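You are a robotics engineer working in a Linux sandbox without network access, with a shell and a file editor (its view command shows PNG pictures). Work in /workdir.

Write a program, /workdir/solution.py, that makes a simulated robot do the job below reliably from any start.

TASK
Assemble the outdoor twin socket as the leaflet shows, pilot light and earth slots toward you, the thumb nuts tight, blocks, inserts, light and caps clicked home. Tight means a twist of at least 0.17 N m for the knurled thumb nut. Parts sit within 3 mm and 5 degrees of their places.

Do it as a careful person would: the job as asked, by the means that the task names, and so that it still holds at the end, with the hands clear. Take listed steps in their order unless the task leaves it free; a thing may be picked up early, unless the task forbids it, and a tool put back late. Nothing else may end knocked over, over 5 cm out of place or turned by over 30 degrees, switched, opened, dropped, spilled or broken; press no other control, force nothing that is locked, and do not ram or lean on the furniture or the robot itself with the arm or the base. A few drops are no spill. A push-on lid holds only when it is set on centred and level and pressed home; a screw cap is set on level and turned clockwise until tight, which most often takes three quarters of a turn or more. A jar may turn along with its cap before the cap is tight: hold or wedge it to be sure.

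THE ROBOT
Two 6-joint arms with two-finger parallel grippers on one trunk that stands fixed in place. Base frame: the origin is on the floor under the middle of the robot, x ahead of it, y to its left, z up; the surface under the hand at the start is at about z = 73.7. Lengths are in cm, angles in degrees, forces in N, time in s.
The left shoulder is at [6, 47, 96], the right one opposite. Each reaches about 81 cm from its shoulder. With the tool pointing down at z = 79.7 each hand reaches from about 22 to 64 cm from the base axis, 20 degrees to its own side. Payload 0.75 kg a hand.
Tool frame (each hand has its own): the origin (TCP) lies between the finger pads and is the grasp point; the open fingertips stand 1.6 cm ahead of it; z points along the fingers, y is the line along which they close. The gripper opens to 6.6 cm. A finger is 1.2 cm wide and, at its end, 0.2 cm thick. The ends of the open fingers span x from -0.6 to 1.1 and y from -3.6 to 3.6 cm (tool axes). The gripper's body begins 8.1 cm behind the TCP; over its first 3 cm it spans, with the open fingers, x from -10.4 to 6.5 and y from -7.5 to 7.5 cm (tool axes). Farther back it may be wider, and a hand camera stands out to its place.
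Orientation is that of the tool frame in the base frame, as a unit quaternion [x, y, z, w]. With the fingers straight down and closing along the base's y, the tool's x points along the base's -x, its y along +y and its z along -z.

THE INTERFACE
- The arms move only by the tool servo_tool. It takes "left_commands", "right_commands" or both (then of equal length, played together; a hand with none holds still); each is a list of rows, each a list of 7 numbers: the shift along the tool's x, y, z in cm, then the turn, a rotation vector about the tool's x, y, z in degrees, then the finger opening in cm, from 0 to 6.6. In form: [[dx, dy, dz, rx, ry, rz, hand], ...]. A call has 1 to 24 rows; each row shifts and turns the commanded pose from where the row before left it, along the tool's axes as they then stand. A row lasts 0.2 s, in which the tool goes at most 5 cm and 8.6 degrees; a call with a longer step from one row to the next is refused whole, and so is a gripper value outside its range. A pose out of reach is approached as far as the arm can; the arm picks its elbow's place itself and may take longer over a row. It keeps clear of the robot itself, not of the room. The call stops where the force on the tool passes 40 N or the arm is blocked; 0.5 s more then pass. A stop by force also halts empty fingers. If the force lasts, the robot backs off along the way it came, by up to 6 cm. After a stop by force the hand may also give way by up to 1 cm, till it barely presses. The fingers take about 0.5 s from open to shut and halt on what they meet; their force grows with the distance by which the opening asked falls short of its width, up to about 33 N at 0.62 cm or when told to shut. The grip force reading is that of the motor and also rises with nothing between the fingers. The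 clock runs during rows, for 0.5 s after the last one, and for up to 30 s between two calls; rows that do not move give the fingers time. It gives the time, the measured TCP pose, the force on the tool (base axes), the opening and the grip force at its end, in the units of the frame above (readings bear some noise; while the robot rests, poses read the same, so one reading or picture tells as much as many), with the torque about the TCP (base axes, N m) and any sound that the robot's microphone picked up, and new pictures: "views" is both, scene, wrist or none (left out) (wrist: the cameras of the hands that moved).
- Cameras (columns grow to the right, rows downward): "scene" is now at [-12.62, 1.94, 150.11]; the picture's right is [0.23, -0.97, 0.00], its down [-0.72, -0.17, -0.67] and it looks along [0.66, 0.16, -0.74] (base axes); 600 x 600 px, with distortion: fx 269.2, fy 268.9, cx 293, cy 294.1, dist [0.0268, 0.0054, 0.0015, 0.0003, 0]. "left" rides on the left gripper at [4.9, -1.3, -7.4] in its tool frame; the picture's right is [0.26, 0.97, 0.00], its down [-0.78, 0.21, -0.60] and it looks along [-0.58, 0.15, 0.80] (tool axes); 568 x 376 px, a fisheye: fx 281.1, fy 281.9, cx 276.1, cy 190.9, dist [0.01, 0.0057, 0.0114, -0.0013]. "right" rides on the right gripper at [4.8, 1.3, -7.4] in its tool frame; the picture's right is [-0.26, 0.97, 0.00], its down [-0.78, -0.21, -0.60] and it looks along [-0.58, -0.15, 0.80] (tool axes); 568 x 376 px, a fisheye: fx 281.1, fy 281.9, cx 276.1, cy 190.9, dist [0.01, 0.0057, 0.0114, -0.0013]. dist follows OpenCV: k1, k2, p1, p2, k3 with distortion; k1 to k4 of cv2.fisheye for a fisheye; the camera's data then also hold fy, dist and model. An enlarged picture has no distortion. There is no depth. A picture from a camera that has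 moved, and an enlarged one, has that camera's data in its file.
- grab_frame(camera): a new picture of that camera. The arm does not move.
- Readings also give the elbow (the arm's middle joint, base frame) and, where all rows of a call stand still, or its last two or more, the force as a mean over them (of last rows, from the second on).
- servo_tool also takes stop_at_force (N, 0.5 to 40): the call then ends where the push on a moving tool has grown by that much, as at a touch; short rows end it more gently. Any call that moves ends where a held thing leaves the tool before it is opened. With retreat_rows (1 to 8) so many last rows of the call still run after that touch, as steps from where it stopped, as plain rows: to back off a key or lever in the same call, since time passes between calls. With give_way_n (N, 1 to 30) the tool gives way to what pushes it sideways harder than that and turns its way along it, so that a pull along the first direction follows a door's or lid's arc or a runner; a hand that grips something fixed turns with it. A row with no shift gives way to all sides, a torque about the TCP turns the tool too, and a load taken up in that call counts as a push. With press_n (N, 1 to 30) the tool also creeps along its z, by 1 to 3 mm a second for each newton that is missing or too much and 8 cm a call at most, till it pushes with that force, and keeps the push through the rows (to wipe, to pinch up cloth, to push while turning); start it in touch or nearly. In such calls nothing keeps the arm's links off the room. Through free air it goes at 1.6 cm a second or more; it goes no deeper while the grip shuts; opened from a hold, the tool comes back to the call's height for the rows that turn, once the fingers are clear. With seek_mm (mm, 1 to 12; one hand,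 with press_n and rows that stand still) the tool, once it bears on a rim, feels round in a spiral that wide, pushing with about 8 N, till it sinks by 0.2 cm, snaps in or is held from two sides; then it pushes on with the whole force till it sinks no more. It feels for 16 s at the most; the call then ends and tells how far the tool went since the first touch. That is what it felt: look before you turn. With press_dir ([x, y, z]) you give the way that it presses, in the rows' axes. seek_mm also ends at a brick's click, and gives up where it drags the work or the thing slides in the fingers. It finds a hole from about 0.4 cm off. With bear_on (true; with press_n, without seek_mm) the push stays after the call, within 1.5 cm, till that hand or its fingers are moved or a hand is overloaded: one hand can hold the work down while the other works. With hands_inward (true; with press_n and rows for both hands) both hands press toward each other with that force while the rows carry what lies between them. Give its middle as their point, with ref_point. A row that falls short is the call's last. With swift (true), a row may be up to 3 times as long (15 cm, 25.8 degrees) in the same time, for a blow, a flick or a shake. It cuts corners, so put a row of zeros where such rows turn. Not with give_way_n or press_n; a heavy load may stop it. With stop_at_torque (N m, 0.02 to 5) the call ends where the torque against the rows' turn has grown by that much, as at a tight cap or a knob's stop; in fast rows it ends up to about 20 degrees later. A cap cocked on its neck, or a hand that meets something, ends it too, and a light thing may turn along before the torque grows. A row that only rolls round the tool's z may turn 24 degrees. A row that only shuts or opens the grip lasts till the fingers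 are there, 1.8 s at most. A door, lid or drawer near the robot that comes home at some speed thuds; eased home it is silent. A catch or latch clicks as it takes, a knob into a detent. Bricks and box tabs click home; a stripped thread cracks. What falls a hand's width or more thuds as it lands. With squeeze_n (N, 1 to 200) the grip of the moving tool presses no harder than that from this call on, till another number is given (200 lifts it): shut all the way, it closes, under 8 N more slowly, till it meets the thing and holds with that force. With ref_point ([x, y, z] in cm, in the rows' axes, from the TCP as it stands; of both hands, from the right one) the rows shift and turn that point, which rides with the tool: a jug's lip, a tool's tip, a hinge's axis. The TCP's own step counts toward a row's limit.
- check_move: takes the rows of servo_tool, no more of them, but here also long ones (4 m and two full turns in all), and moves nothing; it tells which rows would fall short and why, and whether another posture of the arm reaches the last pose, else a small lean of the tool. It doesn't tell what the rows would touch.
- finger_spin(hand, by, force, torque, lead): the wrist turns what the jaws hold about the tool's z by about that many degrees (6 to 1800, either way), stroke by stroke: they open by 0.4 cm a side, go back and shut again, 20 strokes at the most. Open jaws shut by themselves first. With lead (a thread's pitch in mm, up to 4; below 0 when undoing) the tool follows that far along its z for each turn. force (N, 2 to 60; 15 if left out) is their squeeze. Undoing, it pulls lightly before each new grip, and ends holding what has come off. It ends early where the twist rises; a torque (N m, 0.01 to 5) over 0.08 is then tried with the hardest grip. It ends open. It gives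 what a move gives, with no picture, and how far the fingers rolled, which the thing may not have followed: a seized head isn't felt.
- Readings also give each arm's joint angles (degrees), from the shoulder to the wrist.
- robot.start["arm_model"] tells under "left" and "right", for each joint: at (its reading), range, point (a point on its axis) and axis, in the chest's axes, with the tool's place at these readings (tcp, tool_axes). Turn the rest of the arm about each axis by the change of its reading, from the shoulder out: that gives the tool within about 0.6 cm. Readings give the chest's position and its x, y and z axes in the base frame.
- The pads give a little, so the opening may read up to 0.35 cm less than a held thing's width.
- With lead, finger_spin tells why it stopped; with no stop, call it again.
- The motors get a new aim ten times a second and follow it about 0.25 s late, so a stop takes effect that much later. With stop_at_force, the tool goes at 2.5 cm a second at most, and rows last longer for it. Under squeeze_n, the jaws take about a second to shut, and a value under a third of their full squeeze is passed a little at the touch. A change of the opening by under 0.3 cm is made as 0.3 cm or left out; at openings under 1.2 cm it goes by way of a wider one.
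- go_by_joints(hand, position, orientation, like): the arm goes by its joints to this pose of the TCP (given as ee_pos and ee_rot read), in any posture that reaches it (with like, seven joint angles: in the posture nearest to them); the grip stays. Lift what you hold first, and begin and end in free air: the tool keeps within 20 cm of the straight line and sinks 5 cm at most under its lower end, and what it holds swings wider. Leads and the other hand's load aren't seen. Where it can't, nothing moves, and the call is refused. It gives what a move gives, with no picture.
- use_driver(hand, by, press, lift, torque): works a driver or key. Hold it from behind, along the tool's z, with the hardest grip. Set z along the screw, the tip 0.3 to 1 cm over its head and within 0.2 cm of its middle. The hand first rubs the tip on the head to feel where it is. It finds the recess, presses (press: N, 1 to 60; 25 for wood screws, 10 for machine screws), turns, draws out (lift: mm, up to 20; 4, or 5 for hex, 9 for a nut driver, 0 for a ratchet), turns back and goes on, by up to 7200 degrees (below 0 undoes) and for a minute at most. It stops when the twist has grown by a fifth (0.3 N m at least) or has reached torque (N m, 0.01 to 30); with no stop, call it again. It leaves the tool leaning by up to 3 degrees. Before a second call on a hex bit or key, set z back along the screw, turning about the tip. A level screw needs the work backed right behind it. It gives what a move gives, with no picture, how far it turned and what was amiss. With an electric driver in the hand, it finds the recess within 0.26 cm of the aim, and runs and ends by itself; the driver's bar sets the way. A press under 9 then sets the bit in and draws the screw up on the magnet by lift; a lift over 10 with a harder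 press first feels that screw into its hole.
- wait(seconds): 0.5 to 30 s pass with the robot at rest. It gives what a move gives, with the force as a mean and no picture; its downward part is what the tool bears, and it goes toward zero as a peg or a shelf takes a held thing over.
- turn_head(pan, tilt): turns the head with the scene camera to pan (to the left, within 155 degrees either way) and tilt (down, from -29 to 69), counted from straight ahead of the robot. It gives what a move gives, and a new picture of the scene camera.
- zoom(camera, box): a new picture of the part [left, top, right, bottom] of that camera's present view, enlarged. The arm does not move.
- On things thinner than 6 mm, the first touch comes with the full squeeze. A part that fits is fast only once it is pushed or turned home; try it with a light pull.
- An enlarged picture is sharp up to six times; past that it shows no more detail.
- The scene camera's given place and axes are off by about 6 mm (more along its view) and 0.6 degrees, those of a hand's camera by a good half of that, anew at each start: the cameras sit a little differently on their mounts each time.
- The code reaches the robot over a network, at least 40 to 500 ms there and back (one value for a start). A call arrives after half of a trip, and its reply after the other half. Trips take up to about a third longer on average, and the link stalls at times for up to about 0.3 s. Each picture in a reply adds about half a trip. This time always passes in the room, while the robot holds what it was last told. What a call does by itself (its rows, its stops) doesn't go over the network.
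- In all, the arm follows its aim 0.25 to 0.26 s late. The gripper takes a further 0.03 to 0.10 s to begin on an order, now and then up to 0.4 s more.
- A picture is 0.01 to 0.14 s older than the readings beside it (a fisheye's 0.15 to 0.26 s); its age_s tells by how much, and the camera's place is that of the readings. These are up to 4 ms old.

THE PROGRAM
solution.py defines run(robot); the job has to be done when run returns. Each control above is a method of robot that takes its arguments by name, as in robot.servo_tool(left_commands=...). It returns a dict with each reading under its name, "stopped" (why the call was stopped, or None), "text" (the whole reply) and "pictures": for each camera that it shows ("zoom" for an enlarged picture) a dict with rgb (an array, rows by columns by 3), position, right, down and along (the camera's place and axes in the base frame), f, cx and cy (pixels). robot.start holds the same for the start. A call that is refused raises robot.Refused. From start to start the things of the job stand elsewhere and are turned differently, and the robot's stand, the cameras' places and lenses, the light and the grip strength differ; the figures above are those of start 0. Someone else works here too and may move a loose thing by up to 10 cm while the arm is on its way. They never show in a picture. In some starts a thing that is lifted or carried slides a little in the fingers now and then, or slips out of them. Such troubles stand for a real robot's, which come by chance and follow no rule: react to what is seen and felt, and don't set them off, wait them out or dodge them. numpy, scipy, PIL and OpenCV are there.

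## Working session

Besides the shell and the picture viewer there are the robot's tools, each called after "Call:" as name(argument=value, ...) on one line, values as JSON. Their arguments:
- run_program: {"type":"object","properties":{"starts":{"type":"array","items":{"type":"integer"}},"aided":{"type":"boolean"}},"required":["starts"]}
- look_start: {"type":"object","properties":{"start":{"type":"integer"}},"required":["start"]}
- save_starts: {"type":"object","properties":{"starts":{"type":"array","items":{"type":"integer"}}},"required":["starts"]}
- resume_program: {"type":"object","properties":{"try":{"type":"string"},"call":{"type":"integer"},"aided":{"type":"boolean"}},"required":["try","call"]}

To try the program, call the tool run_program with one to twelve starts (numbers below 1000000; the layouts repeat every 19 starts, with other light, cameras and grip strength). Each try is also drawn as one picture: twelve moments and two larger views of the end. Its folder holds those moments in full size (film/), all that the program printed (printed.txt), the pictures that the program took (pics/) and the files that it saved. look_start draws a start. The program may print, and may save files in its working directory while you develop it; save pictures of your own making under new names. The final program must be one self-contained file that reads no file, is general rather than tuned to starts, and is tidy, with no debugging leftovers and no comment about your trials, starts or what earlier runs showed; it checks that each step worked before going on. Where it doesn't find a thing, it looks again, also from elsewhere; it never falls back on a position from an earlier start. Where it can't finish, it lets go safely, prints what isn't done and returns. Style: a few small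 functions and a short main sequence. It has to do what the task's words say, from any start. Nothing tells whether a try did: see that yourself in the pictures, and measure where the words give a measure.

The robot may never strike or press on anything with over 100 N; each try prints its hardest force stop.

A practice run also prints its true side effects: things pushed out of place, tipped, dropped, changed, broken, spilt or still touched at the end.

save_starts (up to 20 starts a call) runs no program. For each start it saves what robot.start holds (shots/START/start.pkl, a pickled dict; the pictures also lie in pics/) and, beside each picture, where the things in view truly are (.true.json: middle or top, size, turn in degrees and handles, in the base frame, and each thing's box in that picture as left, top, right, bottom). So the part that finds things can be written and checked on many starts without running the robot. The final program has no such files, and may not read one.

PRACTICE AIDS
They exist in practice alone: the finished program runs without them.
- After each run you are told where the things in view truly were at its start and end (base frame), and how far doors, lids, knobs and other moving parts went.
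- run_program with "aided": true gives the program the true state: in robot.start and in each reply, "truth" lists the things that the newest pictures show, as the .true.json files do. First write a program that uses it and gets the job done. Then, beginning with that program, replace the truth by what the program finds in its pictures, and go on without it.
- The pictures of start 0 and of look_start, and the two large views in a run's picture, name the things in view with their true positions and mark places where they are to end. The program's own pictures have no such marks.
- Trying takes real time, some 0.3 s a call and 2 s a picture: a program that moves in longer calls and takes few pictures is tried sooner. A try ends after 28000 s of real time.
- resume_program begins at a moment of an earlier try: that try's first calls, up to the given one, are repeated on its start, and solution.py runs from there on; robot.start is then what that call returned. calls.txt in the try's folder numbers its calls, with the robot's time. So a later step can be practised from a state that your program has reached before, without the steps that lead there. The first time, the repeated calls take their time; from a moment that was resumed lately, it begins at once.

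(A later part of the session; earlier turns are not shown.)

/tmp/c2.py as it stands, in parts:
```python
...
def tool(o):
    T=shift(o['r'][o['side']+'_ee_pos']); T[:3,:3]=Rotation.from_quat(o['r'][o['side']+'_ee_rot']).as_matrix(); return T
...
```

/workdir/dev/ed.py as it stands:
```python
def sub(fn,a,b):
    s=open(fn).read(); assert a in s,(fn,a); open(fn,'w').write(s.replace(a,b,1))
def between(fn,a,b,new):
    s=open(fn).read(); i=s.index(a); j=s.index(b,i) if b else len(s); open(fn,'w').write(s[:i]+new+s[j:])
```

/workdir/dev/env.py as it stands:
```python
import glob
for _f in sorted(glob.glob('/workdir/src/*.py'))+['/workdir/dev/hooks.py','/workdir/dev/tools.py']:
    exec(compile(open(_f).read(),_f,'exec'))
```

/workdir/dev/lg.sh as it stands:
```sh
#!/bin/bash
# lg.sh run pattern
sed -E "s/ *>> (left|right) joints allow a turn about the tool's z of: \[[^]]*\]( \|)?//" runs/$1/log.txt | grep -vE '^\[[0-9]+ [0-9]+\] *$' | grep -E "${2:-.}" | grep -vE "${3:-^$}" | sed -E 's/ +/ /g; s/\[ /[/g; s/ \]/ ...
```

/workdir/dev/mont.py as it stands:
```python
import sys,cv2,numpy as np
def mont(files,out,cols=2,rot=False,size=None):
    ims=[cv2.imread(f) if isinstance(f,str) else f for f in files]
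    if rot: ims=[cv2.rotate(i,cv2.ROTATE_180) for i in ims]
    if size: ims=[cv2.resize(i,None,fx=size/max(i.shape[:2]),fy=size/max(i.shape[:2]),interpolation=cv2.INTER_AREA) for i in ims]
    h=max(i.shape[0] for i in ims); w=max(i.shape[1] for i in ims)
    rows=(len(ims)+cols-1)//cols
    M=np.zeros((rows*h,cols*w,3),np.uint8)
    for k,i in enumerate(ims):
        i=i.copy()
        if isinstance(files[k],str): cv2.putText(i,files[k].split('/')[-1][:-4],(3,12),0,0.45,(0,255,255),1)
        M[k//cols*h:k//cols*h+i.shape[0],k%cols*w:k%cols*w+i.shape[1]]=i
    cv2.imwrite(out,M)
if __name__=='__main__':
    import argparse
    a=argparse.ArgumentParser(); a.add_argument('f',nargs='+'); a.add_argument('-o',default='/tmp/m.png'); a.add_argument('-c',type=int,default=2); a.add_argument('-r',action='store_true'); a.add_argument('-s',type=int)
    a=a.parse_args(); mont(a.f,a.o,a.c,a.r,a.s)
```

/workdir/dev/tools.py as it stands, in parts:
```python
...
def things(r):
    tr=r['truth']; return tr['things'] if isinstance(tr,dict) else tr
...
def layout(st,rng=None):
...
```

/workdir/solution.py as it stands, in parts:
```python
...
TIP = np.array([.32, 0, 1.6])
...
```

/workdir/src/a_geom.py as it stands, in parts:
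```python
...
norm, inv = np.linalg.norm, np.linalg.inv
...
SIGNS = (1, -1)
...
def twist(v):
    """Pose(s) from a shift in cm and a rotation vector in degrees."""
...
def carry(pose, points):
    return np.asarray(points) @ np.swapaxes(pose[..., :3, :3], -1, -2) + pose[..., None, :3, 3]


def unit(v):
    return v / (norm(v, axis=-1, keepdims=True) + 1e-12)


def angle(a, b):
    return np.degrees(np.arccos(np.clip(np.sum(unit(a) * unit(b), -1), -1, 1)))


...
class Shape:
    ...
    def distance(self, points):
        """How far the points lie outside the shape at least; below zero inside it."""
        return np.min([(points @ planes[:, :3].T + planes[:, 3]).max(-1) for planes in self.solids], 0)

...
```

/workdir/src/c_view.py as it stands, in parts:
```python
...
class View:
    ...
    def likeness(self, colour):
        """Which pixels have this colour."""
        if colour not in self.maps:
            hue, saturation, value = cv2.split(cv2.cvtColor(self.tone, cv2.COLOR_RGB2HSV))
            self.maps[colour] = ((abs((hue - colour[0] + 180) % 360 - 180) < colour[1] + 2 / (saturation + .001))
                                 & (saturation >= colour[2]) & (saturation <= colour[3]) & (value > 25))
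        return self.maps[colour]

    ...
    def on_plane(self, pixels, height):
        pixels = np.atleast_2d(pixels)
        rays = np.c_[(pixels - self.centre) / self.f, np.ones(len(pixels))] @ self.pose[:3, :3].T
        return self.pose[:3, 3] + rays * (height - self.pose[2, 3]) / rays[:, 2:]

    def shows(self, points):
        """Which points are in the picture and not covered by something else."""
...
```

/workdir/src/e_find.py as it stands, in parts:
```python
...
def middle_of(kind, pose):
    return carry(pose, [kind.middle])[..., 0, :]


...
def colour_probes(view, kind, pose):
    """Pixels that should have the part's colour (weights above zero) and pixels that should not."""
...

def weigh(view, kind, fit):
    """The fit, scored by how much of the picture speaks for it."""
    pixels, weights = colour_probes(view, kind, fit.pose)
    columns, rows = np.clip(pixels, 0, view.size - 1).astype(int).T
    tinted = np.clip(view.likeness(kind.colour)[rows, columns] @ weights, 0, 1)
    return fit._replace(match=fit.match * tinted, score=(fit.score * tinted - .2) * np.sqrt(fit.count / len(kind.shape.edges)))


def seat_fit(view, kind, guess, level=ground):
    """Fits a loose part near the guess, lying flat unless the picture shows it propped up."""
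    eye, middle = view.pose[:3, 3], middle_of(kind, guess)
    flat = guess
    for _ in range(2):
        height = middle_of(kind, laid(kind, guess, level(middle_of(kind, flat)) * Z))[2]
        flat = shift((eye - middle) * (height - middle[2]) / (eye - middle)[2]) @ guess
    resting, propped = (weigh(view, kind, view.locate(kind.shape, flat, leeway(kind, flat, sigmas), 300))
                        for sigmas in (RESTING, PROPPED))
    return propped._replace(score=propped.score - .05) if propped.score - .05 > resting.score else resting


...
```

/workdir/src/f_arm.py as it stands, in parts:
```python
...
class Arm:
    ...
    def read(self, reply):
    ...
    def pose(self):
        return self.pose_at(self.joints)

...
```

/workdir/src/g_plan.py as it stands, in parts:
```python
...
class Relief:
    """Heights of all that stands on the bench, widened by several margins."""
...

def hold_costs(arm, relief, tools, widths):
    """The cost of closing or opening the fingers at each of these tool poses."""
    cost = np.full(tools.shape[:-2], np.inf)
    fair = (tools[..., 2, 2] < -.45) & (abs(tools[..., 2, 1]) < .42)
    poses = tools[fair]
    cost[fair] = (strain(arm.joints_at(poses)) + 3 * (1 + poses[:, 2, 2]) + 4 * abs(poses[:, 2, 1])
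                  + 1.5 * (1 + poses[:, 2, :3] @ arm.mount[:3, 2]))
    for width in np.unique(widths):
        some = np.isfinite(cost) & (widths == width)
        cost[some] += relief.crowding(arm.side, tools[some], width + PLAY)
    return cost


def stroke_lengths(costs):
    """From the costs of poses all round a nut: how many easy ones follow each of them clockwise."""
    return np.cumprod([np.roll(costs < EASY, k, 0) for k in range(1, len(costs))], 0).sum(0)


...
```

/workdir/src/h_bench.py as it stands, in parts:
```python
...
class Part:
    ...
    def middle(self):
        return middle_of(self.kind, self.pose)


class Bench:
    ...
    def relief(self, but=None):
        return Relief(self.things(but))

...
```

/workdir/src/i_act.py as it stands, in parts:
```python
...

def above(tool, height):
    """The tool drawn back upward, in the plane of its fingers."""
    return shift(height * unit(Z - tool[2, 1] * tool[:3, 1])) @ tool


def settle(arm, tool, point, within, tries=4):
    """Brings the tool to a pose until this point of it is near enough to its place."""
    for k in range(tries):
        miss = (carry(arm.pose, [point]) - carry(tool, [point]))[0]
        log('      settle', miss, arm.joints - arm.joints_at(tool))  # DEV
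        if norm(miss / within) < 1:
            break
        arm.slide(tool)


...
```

```bash
cd /workdir && ls runs | tail -12; for s in 6 3 12 1; do echo == $s; dev/lg.sh 016_start$s | sed -n '/CHECKPOINT nut/,/CHECKPOINT insert/p' | grep -v settle | head -40; done
```

```text
012_start3
012_start6
013_start3
014_start3
015_start1
015_start12
015_start6
016_start1
016_start12
016_start3
016_start6
017_start6
== 6
[228 401] CHECKPOINT nut cpu 50
[234 418] #077_examine nut []
[234 418] SETBACK gone
[236 422] CHECKPOINT insert cpu 50
== 3
[170 356] CHECKPOINT nut cpu 42
[175 372] #067_examine nut [0.24 0.53 0.1 0.41 0.09 0.31]
[175 372] plan right cost 0.8 take 0.4 w 2.20 tilt 6 [57. 46. 73. 0. 54. 6.]
[179 377] #068_pick 0.56 [0.03 0.04 -0.08 0.15 0.07 0.06]
[182 382] gripped 2.07 of 2.20 force 26.40 off [-0.13 -0. -0.09 0. -0.29 0.]
[184 384] #069_held 0.48 [0.05 0.01 -0.13 0.17 0.86 -0.02] w 2.07
[184 384] place 0 24 0.45 [-4.1 -7.6 6.8 0. 0. 0.] [49. 49. 55. 1. 69. -2.]
[187 388] #070_held 0.76 [-0.09 -0.02 0.14 1.2 0.2 -0.21] w 2.07
[187 388] #071_box 0.64 516 [0.05 -0.02 0.16 0.4 -0.2 0.01]
[189 392] touch [0.06 0.05 -0.02] [-4.2 -4.7 4.3]
[190 409] >> the right tool went since the first touch: [-0.34, 0.07, -0.08]
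[190 409] seek [-0.24 0.11 -0.09] [1.2 -3.8 5.8] 2.06
[191 409] #072_held 0.79 [0.06 -0.01 -0.08 0.42 2.54 -0.06] w 2.06
[191 409] #073_box 0.51 395 [-0.31 0.07 0.31 0.56 -0.4 0.43]
[191 409] seen [-0.03 0.03 -0.16 -2.11 -0.17 -1.65]
[193 411] #074_held 0.79 [-0.02 -0. 0.02 0.85 -1.95 -0.17] w 2.06
[193 411] #075_box 0.46 372 [-0.16 -0.1 0.27 0.06 -0.24 0.44]
[198 418] touch [-0.09 0.28 0.48] [2.7 0.6 -2.5]
[199 437] >> the right tool went since the first touch: [0.11, -0.14, -0.11]
[199 437] seek [0.37 0.08 -0.35] [-1.9 4.2 7.1] 2.06
[200 437] #076_held 0.80 [-0.03 0. -0. 0.69 3.27 -0.08] w 2.06
[200 437] #077_box 0.58 415 [0.12 -0.04 -0.08 -0.07 0.05 0.34]
[200 437] seen [0.22 0.12 -0.29 -2.07 1.44 1.19]
[200 437] IN nut seek
[200 437] arc 75.00 -115.00 tilt 11.70 [45.25 55.77 40.31 12.39 84.82 -81.8] [53.07 55.11 41.65 -10.81 84.22 118.27]
[201 441] stroke 0 total 108 [0.29 -0.07 0.37 0.67 0.35 -108.93] [-4.3 1.2 9.4] [0.04 0.1 0.08] 2.08
[204 448] #078_nut 0.65 [0.25 0.09 0.45 -0.65 0.52 -0.]
[206 455] stroke 1 total 298 [0.23 -1.75 -0.4 -3.2 -2.46 -114.86] [-15.2 -21.3 7.] [0.09 -0.17 0.24] 0.00
[210 469] stroke 2 total 487 [-0.51 0.13 -0.17 -0.78 -0.25 -113.55] [-4.2 -6.2 -0.7] [0.01 -0.02 0.05] 0.02
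[214 483] stroke 3 total 675 [-0.82 0.59 0.05 -0.26 0.47 -113.13] [-4.9 -6.3 -0.5] [0. -0.01 0.04] 0.00
[217 490] #079_nut 0.20 [0.01 0.15 0.93 -2.07 2.5 0.]
[222 496] #080_box 0.26 341 [-0.16 0.54 0.25 0.59 0.03 -0.05]
[222 496] #081_after 0.16 [0.33 -0.09 -0.32 1.08 2.15 0.21]
[222 496] CHECKPOINT insert cpu 47
== 12
[198 378] CHECKPOINT nut cpu 48
[205 394] #072_examine nut [0.24 0.54 0.11 0.34 0.09 0.33]
[205 394] plan right cost 0.8 take 0.3 w 2.20 tilt 6 [45. 52. 62. -2. 72. -7.]
[209 399] #073_pick 0.54 [-0.07 -0.02 -0.11 -0.27 0.33 -0.13]
[212 404] gripped 2.08 of 2.20 force 33.00 off [0.04 -0. -0.01 -0. 0.12 -0.]
[214 406] #074_held 0.56 [-0.04 -0.03 -0.17 0.98 0.38 0.12] w 2.08
[214 406] place 17 24 0.58 [-4.1 -7.6 6.8 -0. -0. -105.] [47. 51. 51. 4. 75. 105.]
[218 412] #075_held 0.79 [-0.02 -0. 0.04 -0.23 -0.43 -0.02] w 2.08
[218 412] #076_box 0.64 232 [0.6 -0.06 0.05 -0.02 -0.41 -0.09]
[223 418] touch [0.09 0.24 1.07] [-6.8 -6.4 17.1]
[224 435] >> the right tool went since the first touch: [-1.13, 0.72, -0.43]
[224 435] seek [-1. 0.97 0.63] [0.8 0.9 6.1] 2.08
[225 435] #077_held 0.72 [-0. -0.01 -0.05 0.42 -1.37 0.06] w 2.08
[225 435] #078_box 0.47 212 [0.18 0.06 -0.13 0.02 -0.19 -0.12]
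[225 435] seen [-0.56 -1.32 0.75 1.55 -1.9 0.23]
[227 437] #079_held 0.69 [-0. -0. 0. 0.38 -0.37 0.06] w 2.08
[227 437] #080_box 0.49 207 [0.15 -0.13 0.05 -0.04 -0.14 0.02]
[232 443] touch [1.93 -2.09 -0.69] [-2. -2.5 -0.3]
[233 454] >> the right tool went since the first touch: [0.17, -1.02, -3.73] | stopped in row 2 (right hand): it sank and bears again, or is held from two sides; the commanded pose is now the measured
[233 454] seek [2.22 -3.04 -4.62] [-2.5 -2.6 -1.] 2.07
[234 454] #081_held 0.72 [-0.05 -0.04 0.16 -0.82 8.71 -0.01] w 2.07
[234 454] #082_box 0.64 79 [-0.54 0.04 0.08 0.18 0.26 -0.59]
[234 454] seen [2.23 3.43 -4.86 -3.77 4.79 -2.3]
[234 454] IN nut seek
[234 454] arc 180.00 -55.00 tilt 1.10 [49.3 54.31 43.79 -0.2 82.01 -71.61] [49.76 54.18 44.03 -2.16 81.97 164.12]
[235 456] >> stopped in row 3 (right hand): the torque grew by the amount asked; the commanded pose is now the measured one
[235 456] stroke 0 total 4 [2.46 3.62 -4.46 -0.76 1.06 -4.63] [4.4 3.2 -0.7] [0.06 0.04 -0.03] 2.09
[238 462] #083_nut 0.18 [-0.02 0.01 -4.1 0.09 -0.64 -0.]
[243 468] #084_box 0.59 391 [-0.83 0.52 0.32 0.56 0.37 0.65]
[243 468] #085_after 0.26 [0.18 0.19 -0.84 -1.26 1.8 -0.06]
[243 468] CHECKPOINT insert cpu 52
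== 1
[225 371] CHECKPOINT nut cpu 49
[228 375] #077_examine nut [0.05 0.27 -0.03 0.17 -0.04 0.15]
[228 375] SETBACK gone
[230 379] CHECKPOINT insert cpu 50
```

```bash
cd /workdir && python dev/mont.py runs/016_start6/snaps/077_examine.jpg runs/016_start1/snaps/077_examine.jpg runs/016_start3/snaps/067_examine.jpg runs/016_start3/snaps/072_held.jpg runs/016_start3/snaps/078_nut.jpg runs/016_start1/snaps/076_pick.jpg -c 3 -s 400; ls runs/016_start*/snaps/*.pkl | wc -l
```

```text
452
```

View /tmp/m.png

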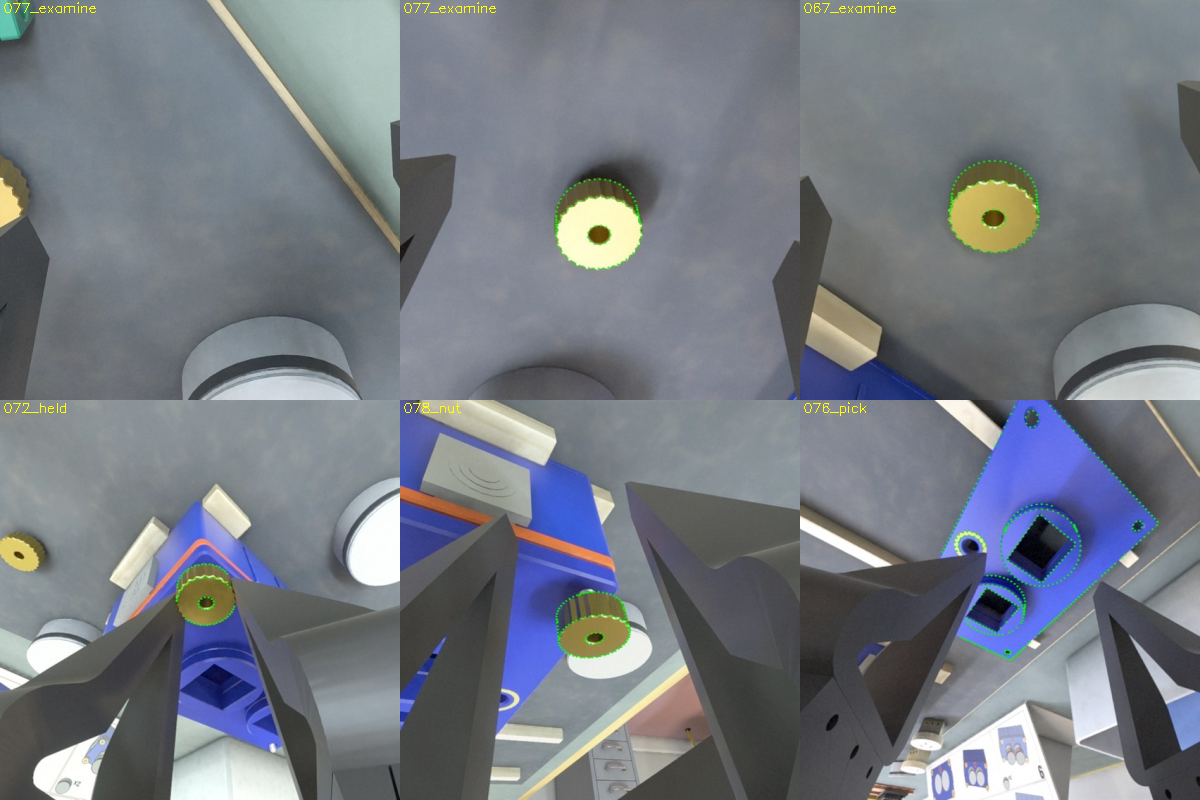

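```bash
cd /workdir && cp -r src /tmp/src_bak && python - <<'E'
exec(open('dev/ed.py').read())
sub('src/c_view.py', """            self.maps[colour] = ((abs((hue - colour[0] + 180) % 360 - 180) < colour[1] + 2 / (saturation + .001))
                                 & (saturation >= colour[2]) & (saturation <= colour[3]) & (value > 25))""",
"""            least = colour[2] * np.where(value > 235, .35, 1)
            self.maps[colour] = ((abs((hue - colour[0] + 180) % 360 - 180) < colour[1] + 2 / (saturation + .001))
                                 & (saturation >= least) & (saturation <= colour[3]) & (value > 25))""")
between('src/e_find.py','def weigh(','def seat_fit','''def weigh(view, kind, fit):
    """The fit, scored by how much of the picture speaks for it."""
    pixels, weights = colour_probes(view, kind, fit.pose)
    columns, rows = np.clip(pixels, 0, view.size - 1).astype(int).T
    shown = view.shows(view.on_plane(pixels, middle_of(kind, fit.pose)[2]))
    tinted = np.clip(np.where(shown, view.likeness(kind.colour)[rows, columns], .5 * (weights > 0)) @ weights, 0, 1)
    return fit._replace(score=(fit.score * tinted - .2) * np.sqrt(fit.count / len(kind.shape.edges)))


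''')
between('src/g_plan.py','def stroke_lengths','def stroke_lengths','''def askew(part, tools, lift, lean, yaw):
    """These grasps raised, leant sideways and turned about the fingertips, and which of them still bite."""
    tips = carry(tools, [TIP])
    skew = twist(np.c_[0 * tips[:, 0], lean * unit(np.cross(tools[:, :3, 1], Z)) + yaw * Z])
    skew[:, :3, 3] = (tips + lift * Z - carry(skew, tips))[:, 0]
    pads = [[TIP + (x, 0, -.25) + a * np.outer(part.kind.widths / 2 - .3, Y) for x in (-.4, .4)] for a in SIGNS]
    inside = part.kind.shape.distance(carry(inv(part.pose) @ skew @ tools, np.array(pads)[..., None, :]))[..., 0] < 0
    return skew @ tools, inside.any(1).all(0)


def takes(arm, relief, part):
    """For each grasp: the cost of taking the part so, the tool's pose and the width that the fingers must span.

    Where the part is hard to get at, the hand may come askew and set it straight by closing."""
    kind, straight = part.kind, part.pose @ part.kind.grasps
    costs, tools, spans = hold_costs(arm, relief, straight, kind.widths), straight.copy(), kind.widths.copy()
    yaws = (0, 7) if len(kind.grasps) > 1000 else (0, -17, 17, -34, 34)
    for lift, lean, yaw in itertools.product(np.array([0, .08, .17, .3]) * kind.height, (0, -7, 7, -14, 14, -20, 20), yaws):
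        extra = 2 + 3 * lift + abs(lean) / 8 + abs(yaw) / 15
        if costs.min() > extra + 2.5:
            others, bites = askew(part, straight, lift, lean, yaw)
            span = kind.widths + .6 * (abs(yaw) // 17)
            cost = hold_costs(arm, relief, others, span, bites) + extra
            better = np.isfinite(hold_costs(arm, relief, above(others, 1.2), span, cost < costs))
            costs[better], tools[better], spans[better] = cost[better], others[better], span[better]
    return costs + part.shunned, tools, spans


''')
sub('src/g_plan.py','def hold_costs(arm, relief, tools, widths):','''def above(tool, height):
    """The tool drawn back upward, in the plane of its fingers."""
    raised = tool.copy()
    raised[..., :3, 3] += height * unit(Z - tool[..., 2, 1:2] * tool[..., :3, 1])
    return raised


def hold_costs(arm, relief, tools, widths, wanted=True):''')
sub('src/g_plan.py',"fair = (tools[..., 2, 2] < -.45)","fair = wanted & (tools[..., 2, 2] < -.45)")
between('src/i_act.py','def above','def settle','')
E
cat > /tmp/t1.py <<'E'
exec(open('/workdir/dev/env.py').read())
for st in range(19):
    b=layout(st); line=''; t0=time.time()
    for p in b.parts:
        last=max(i for i,s in enumerate(STEPS) if s.kind is p.kind)
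        R=b.relief(p); R2=Relief(b.things(p)+[(s.kind.shape,s.goal) for s in STEPS[:last]])
        s2=min(hold_costs(a,R2,p.pose@p.kind.grasps,p.kind.widths).min() for a in b.arms)
        if s2>4:
            s1=min(hold_costs(a,R,p.pose@p.kind.grasps,p.kind.widths).min() for a in b.arms)
            c=[takes(a,R,p) for a in b.arms]; k=np.argmin([x[0].min() for x in c]); g=c[k][0].argmin(); T=c[k][1][g]
            line+=' | %s%s %.1f/%.1f/%.1f%s t%d l%d'%(p.kind.name[:3],p.middle[:2].round(),s2,s1,c[k][0][g],'lr'[k],angle(-Z,T[:3,2]),np.degrees(np.arcsin(T[2,1])))
    print(st,'%.0fs'%(time.time()-t0),line,flush=True)
E
python /tmp/t1.py
```

```text
0 2s  | lig[ -6. -32.] 7.5/7.5/4.9r t15 l15
1 3s  | ins[10. -9.] 6.6/3.2/3.2r t36 l0 | lig[ -6. -26.] 4.9/4.9/4.9r t28 l-15
2 2s 
3 2s  | gro[10.  1.] 6.3/6.3/6.3l t30 l0
4 2s  | gro[ 9. -4.] inf/inf/10.1l t30 l-13
5 2s  | ins[9. 1.] inf/5.4/5.4l t30 l0 | lig[ -3. -32.] 4.7/4.7/4.7r t23 l14
6 2s  | lig[ -4. -27.] 5.1/5.1/5.1r t33 l-15
7 2s  | ins[13. -0.] inf/4.5/4.5l t42 l0
8 2s  | nut[11.  7.] 9.4/2.5/2.5l t17 l0 | cap[11. -4.] inf/inf/10.6l t37 l-13
9 2s 
10 2s  | ins[12. -5.] inf/4.2/4.2l t36 l0
11 2s  | nut[ 15. -19.] 4.1/4.1/4.1r t36 l0
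12 3s  | nut[12.  4.] 7.3/3.0/3.0l t30 l0 | ins[11. -3.] inf/10.6/5.6l t36 l-7 | lig[ -8. -26.] 6.2/6.2/5.8r t28 l-14
13 3s  | nut[11.  3.] inf/inf/8.4l t32 l-13 | ins[13. -3.] inf/inf/10.6r t48 l0 | lig[ -7. -27.] 6.4/6.4/5.0r t15 l-14
14 2s  | ins[ 9. -9.] 4.0/4.0/4.0r t42 l0 | cap[13.  4.] inf/7.5/7.4l t36 l0
15 3s  | lig[ -3. -31.] inf/inf/5.7r t15 l14
16 2s  | ins[10.  2.] inf/2.6/2.6l t30 l0 | cap[10. -8.] inf/inf/9.0r t32 l13
17 2s  | ins[11.  3.] inf/1.8/1.8l t30 l0
18 2s  | gro[12. -7.] inf/inf/6.8r t39 l0
```

```bash
cd /workdir && cat runs/*/log.txt runs/*/printed.txt | sed -E "s/ *>> (left|right) joints allow a turn about the tool's z of: \[[^]]*\]( \|)?/ >>/" | grep -E '>> *[a-z]' | sed -E 's/^\[[0-9 ]+\]//; s/-?[0-9]+(\.[0-9]+)?/N/g; s/left|right/S/g' | sort | uniq -c | sort -rn | cut -c1-330 | head -30; cat runs/016_start3/printed.txt | head -20 | cut -c1-300
```

```text
     76    >> stops so far: N, the hardest at N N
     37  >> stops so far: N, the hardest at N N
     18    >> S hand out of reach, approached as far as the arm can: row N (row N: the arm would meet the robot's body; short by N cm and N degrees)
     10    >> the S tool went since the first touch: [N, N, N]
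      8    >> the S tool went since the first touch: [N, N, N] | stopped in row N (S hand): it sank and bears again, or is held from two sides; the commanded pose is now the measured one
      6    >> heard: snap
      3    >> S hand out of reach, approached as far as the arm can: row N (row N: the arm would meet the robot's body; short by N cm and N degrees) | S joints allow a turn about the tool's z of: [N, N]
      2  >> heard: snap
      2    >> stops so far: N, the hardest at N N | stopped in row N (S hand): the force on the tool passed its limit at N N (the readings are from after the stop); the commanded pose is now the measured one
      1  >> stops so far: N, the hardest at N N | stopped in row N (S hand): the force on the tool passed its limit at N N (the readings are from after the stop); the commanded pose is now the measured one
      1    >> stopped in row N (S hand): the torque grew by the amount asked; the commanded pose is now the measured one
      1    >> heard: thud
```

```bash
cd /workdir && for s in 6 3 12 1; do dev/lg.sh 016_start$s 'push|heard|IN |after|down'; done | cut -c1-110 | head -90; cat runs/016_start6/*.txt | grep -iE -A12 'side effect' | head -30 | cut -c1-400; ls runs/016_start6
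```

```text
[120 239] IN grommet peck
[121 242] down [0.11 0.07 -0.01] [0.8 2.1 7.8]
[122 243] push 4 [0.12 0.09 -0.01] [0.3 1.6 9.3] 0.99
[123 245] push 8 [0.1 0.11 -0.02] [1.2 -0.4 11.4] 0.99
[124 246] push 15 [0.08 0.11 -0.02] [-0.3 -1.8 16.8] 0.99
[130 252] #041_after 0.82 [0.04 0.01 0.04 -0.04 -0.21 -0.69]
[172 323] IN grommet peck
[173 326] down [-0.07 0.02 0.05] [0.3 0.4 5.]
[174 328] push 4 [-0.06 0.02 0.04] [3.2 -4.1 10.2] 0.99
[175 329] push 8 [-0.04 0.04 0.04] [1.5 -3.3 14.7] 0.99
[176 331] push 15 [0.01 0.05 0.03] [-0.6 -1.8 20.2] 0.99
[182 337] #056_after 0.90 [0.01 0.01 0.11 -0.21 0.23 0.02]
[196 358] IN gasket peck
[197 361] down [0.08 -0.1 0.09] [1. 0.1 5.2]
[198 362] push 3 [-0.02 -0.08 0.08] [-0.6 3.8 5.] 0.59
[204 369] #066_after 0.83 [-0.04 -0.04 -0. -0.03 -0.1 0.03]
[219 390] IN panel peck
[220 392] down [0. -0.06 0.13] [0.6 -1.6 7.4]
[221 393] push 3 [-0.01 -0.07 0.13] [-0.2 -1.6 7.9] 4.89
[222 395] push 6 [-0.01 -0.06 0.14] [0.5 -0.6 7.3] 4.89
[228 401] #076_after 0.81 [-0.01 -0.01 0.13 0.02 -0.27 0.33]
[254 446] IN insert peck
[255 449] down [0.02 0.08 0.14] [0.9 1.2 8.3]
[256 450] push 5 [0.03 0.08 0.12] [2. 3. 9.2] 4.45
[257 452] push 10 [-0. 0.07 0.12] [2.1 2.8 11.5] 4.45
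[258 453] push 15 [-0.03 0.05 0.11] [5.1 5.2 15.3] 4.45
[259 455] push 20 [-0.04 0.04 0.09] [4.6 3.4 19.3] 4.45
[260 456] push 26 [-0.07 0.02 0.07] [4.6 4.4 22.9] 4.45
[261 458] >> heard: snap
[266 463] #088_after 0.93 [0.01 -0. 0.04 0.17 0.04 -0.02]
[285 494] >> heard: thud
[314 554] IN cap peck
[315 556] down [0.1 0.09 0.2] [1.3 0.8 8.1]
[316 558] push 5 [0.05 0.04 0.19] [-3.7 -3.2 8.2] 5.61
[317 560] >> heard: snap
[317 560] push 10 [0.02 0.01 0.06] [-2.6 -2.8 12.3] 5.61
[323 566] #104_after 0.85 [0. -0.01 0.1 0.09 -0.07 0.]
[77 177] IN green block seek
[78 179] down [-0.04 0.05 -0.13] [-8. 10. 6.9]
[79 181] push 5 [-0.04 0.04 -0.23] [0.8 -2.4 12.1] 1.52
[80 183] >> heard: snap
[80 183] push 10 [0.04 0.08 -0.33] [0.1 -3.8 15.4] 1.54
[86 190] #035_after 0.94 [-0.12 0. -0.2 -0.02 2.18 -1.28]
[107 236] IN grommet seek
[108 239] down [-0.04 0.03 0.02] [-2.9 -2.7 10.2]
[109 240] push 4 [-0.06 0.03 0.01] [2.4 2.2 10.4] 0.99
[110 242] push 8 [-0.07 0.04 -0.] [1.7 -1.3 14.3] 0.99
[111 244] push 15 [-0.17 0.1 -0.03] [2.3 -0.4 19.2] 1.00
[117 250] #046_after 0.91 [-0. 0.03 0.05 0.51 -0.04 -0.38]
[135 301] IN gasket seek
[136 303] down [0.13 0.13 -0.12] [-6.5 -1.3 13.5]
[137 305] push 3 [0.13 0.15 -0.21] [-6.2 -4.3 17.2] 0.60
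[143 312] #056_after 0.88 [-0.03 0.23 0.74 2.11 -0.02 0.28]
[161 345] IN panel seek
[162 347] down [-0.02 -0.13 0.05] [5.1 -4.5 1.8]
[163 348] push 3 [0.01 -0.11 -0.] [4.5 -3.9 10.1] 4.91
[164 350] push 6 [0.04 -0.07 -0.06] [-0.7 -2.8 12.5] 4.91
[170 356] #066_after 0.82 [0.02 -0.08 0.02 0.37 -0.39 -0.17]
[200 437] IN nut seek
[222 496] #081_after 0.16 [0.33 -0.09 -0.32 1.08 2.15 0.21]
[318 669] NOT IN insert peck
[427 859] NOT IN light peck
[460 940] IN cap seek
[461 942] down [0.65 -0.18 1.29] [5.9 -5.2 6.4]
[462 944] push 5 [0.65 -0.17 1.26] [1.2 -2.6 10.2] 5.65
[463 946] push 10 [0.62 -0.12 1.23] [0.1 -1.4 12.2] 5.65
[464 947] push 15 [0.56 -0.06 1.18] [3.1 -5.7 16.2] 5.65
[465 949] push 20 [0.35 0.06 0.94] [1.4 -4.3 17.2] 5.68
[466 951] push 26 [0.2 0.27 0.83] [5.4 -7.6 21.5] 5.69
[472 958] #136_after 0.58 [-0.07 0.03 0.88 -2.44 0.79 -0.]
[99 194] IN green block seek
[100 196] down [0.02 -0.21 -0.06] [-3.7 4.4 3.8]
[101 197] push 5 [0.08 -0.2 -0.11] [2.4 -3.1 11.6] 1.51
[102 199] push 10 [0.03 -0.18 -0.11] [1.5 -3.9 13.8] 1.51
[103 200] push 15 [0.07 -0.1 -0.12] [4.2 -9.3 17.2] 1.52
[104 202] >> heard: snap
[104 202] push 20 [0.18 0.02 -0.2] [7.7 -11.7 19.7] 1.56
[110 209] #039_after 0.66 [0.02 -0.11 -0.12 0.45 0.21 -0.81]
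[134 252] IN grommet seek
[135 253] down [0.07 -0. 0.01] [2.6 2.1 2.9]
[136 255] push 4 [0.08 0.02 -0.01] [1.8 0.7 11.4] 0.98
[137 256] push 8 [0.07 0.02 -0.01] [3.4 2.2 12.9] 0.98
[138 258] push 15 [0.03 0.04 -0.02] [1.5 -0.2 19.] 0.98
[144 264] #050_after 0.83 [0.02 0.02 0.01 -0.31 -0.28 -0.46]
[166 322] IN gasket seek
[167 324] down [0.09 0.04 0.07] [3.8 -3.4 11.4]
[168 325] push 3 [0.08 0.05 0.06] [2.9 -5.7 14.3] 0.58
[174 331] #061_after 0.71 [-0.08 0.08 0.46 2.18 -0.12 0.51]
[189 368] IN panel seek
[190 369] down [0.1 -0.01 0.15] [-6.2 -6.9 10.8]
calls.txt
film
film.png
log.txt
pics
printed.txt
snaps
solution.py
state
trace.pkl
```

```bash
cd /workdir && dev/lg.sh 016_start6 | sed -n '/CHECKPOINT light/,/CHECKPOINT cap/p' | cut -c1-170; python dev/mont.py runs/016_start6/snaps/089*.jpg runs/016_start6/snaps/09[0-4]*.jpg -c 3 -s 400
```

```text
[266 463] CHECKPOINT light cpu 54
[269 469] #089_examine light [0.28 0.66 0.07 0.36 0. 0.22]
[269 469] plan right cost 13.4 take 8.5 w 1.60 tilt 51 [22. 58. 70. 28. 94. -146.]
[272 475] #090_pick 0.78 [-0.08 -0. 0.08 -1.36 2.69 -0.14]
[272 475] settle [-0.16 0.21 1.8] [0.31 -4.71 4.13 -0.05 -2.44 0.94]
[273 477] settle [-0.03 0.12 -0.05] [0.16 0.09 -0.11 0.04 -0.07 0.24]
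[273 477] settle [0.01 0.22 1.54] [0.25 -1.9 0.47 0.23 1.11 1.02]
[274 478] settle [-0.08 -0. 0.02] [-0.05 0.1 0.01 0.22 0.25 0.12]
[275 480] gripped 1.43 of 1.60 force 32.70 off [-0.06 0. 0.05 0. -0.42 0.]
[277 481] #091_held 0.82 [-0.01 -0.01 0.02 -0.14 -0.23 -0.1] w 1.43
[277 481] place 24 24 5.99 [-13. 4. 0. 0. 0. 0.] [79. 61. 54. -41. 63. -84.]
[280 489] >> right hand out of reach, approached as far as the arm can: row 2 (row 2: the arm would meet the robot's body; short by 0.6 cm and 0.0 degrees)
[281 489] #092_held 0.86 [0.01 0. -0. -0.12 0.34 -0.09] w 1.43
[282 490] >> right hand out of reach, approached as far as the arm can: row 2 (row 2: the arm would meet the robot's body; short by 0.7 cm and 0.0 degrees)
[283 492] >> right hand out of reach, approached as far as the arm can: row 3 (row 3: the arm would meet the robot's body; short by 0.5 cm and 0.0 degrees)
[283 492] put [0.05 -0.6 4.72]
[285 494] >> heard: thud
[292 515] #093_examine light []
[292 515] SETBACK gone
[294 518] CHECKPOINT cap cpu 57
```

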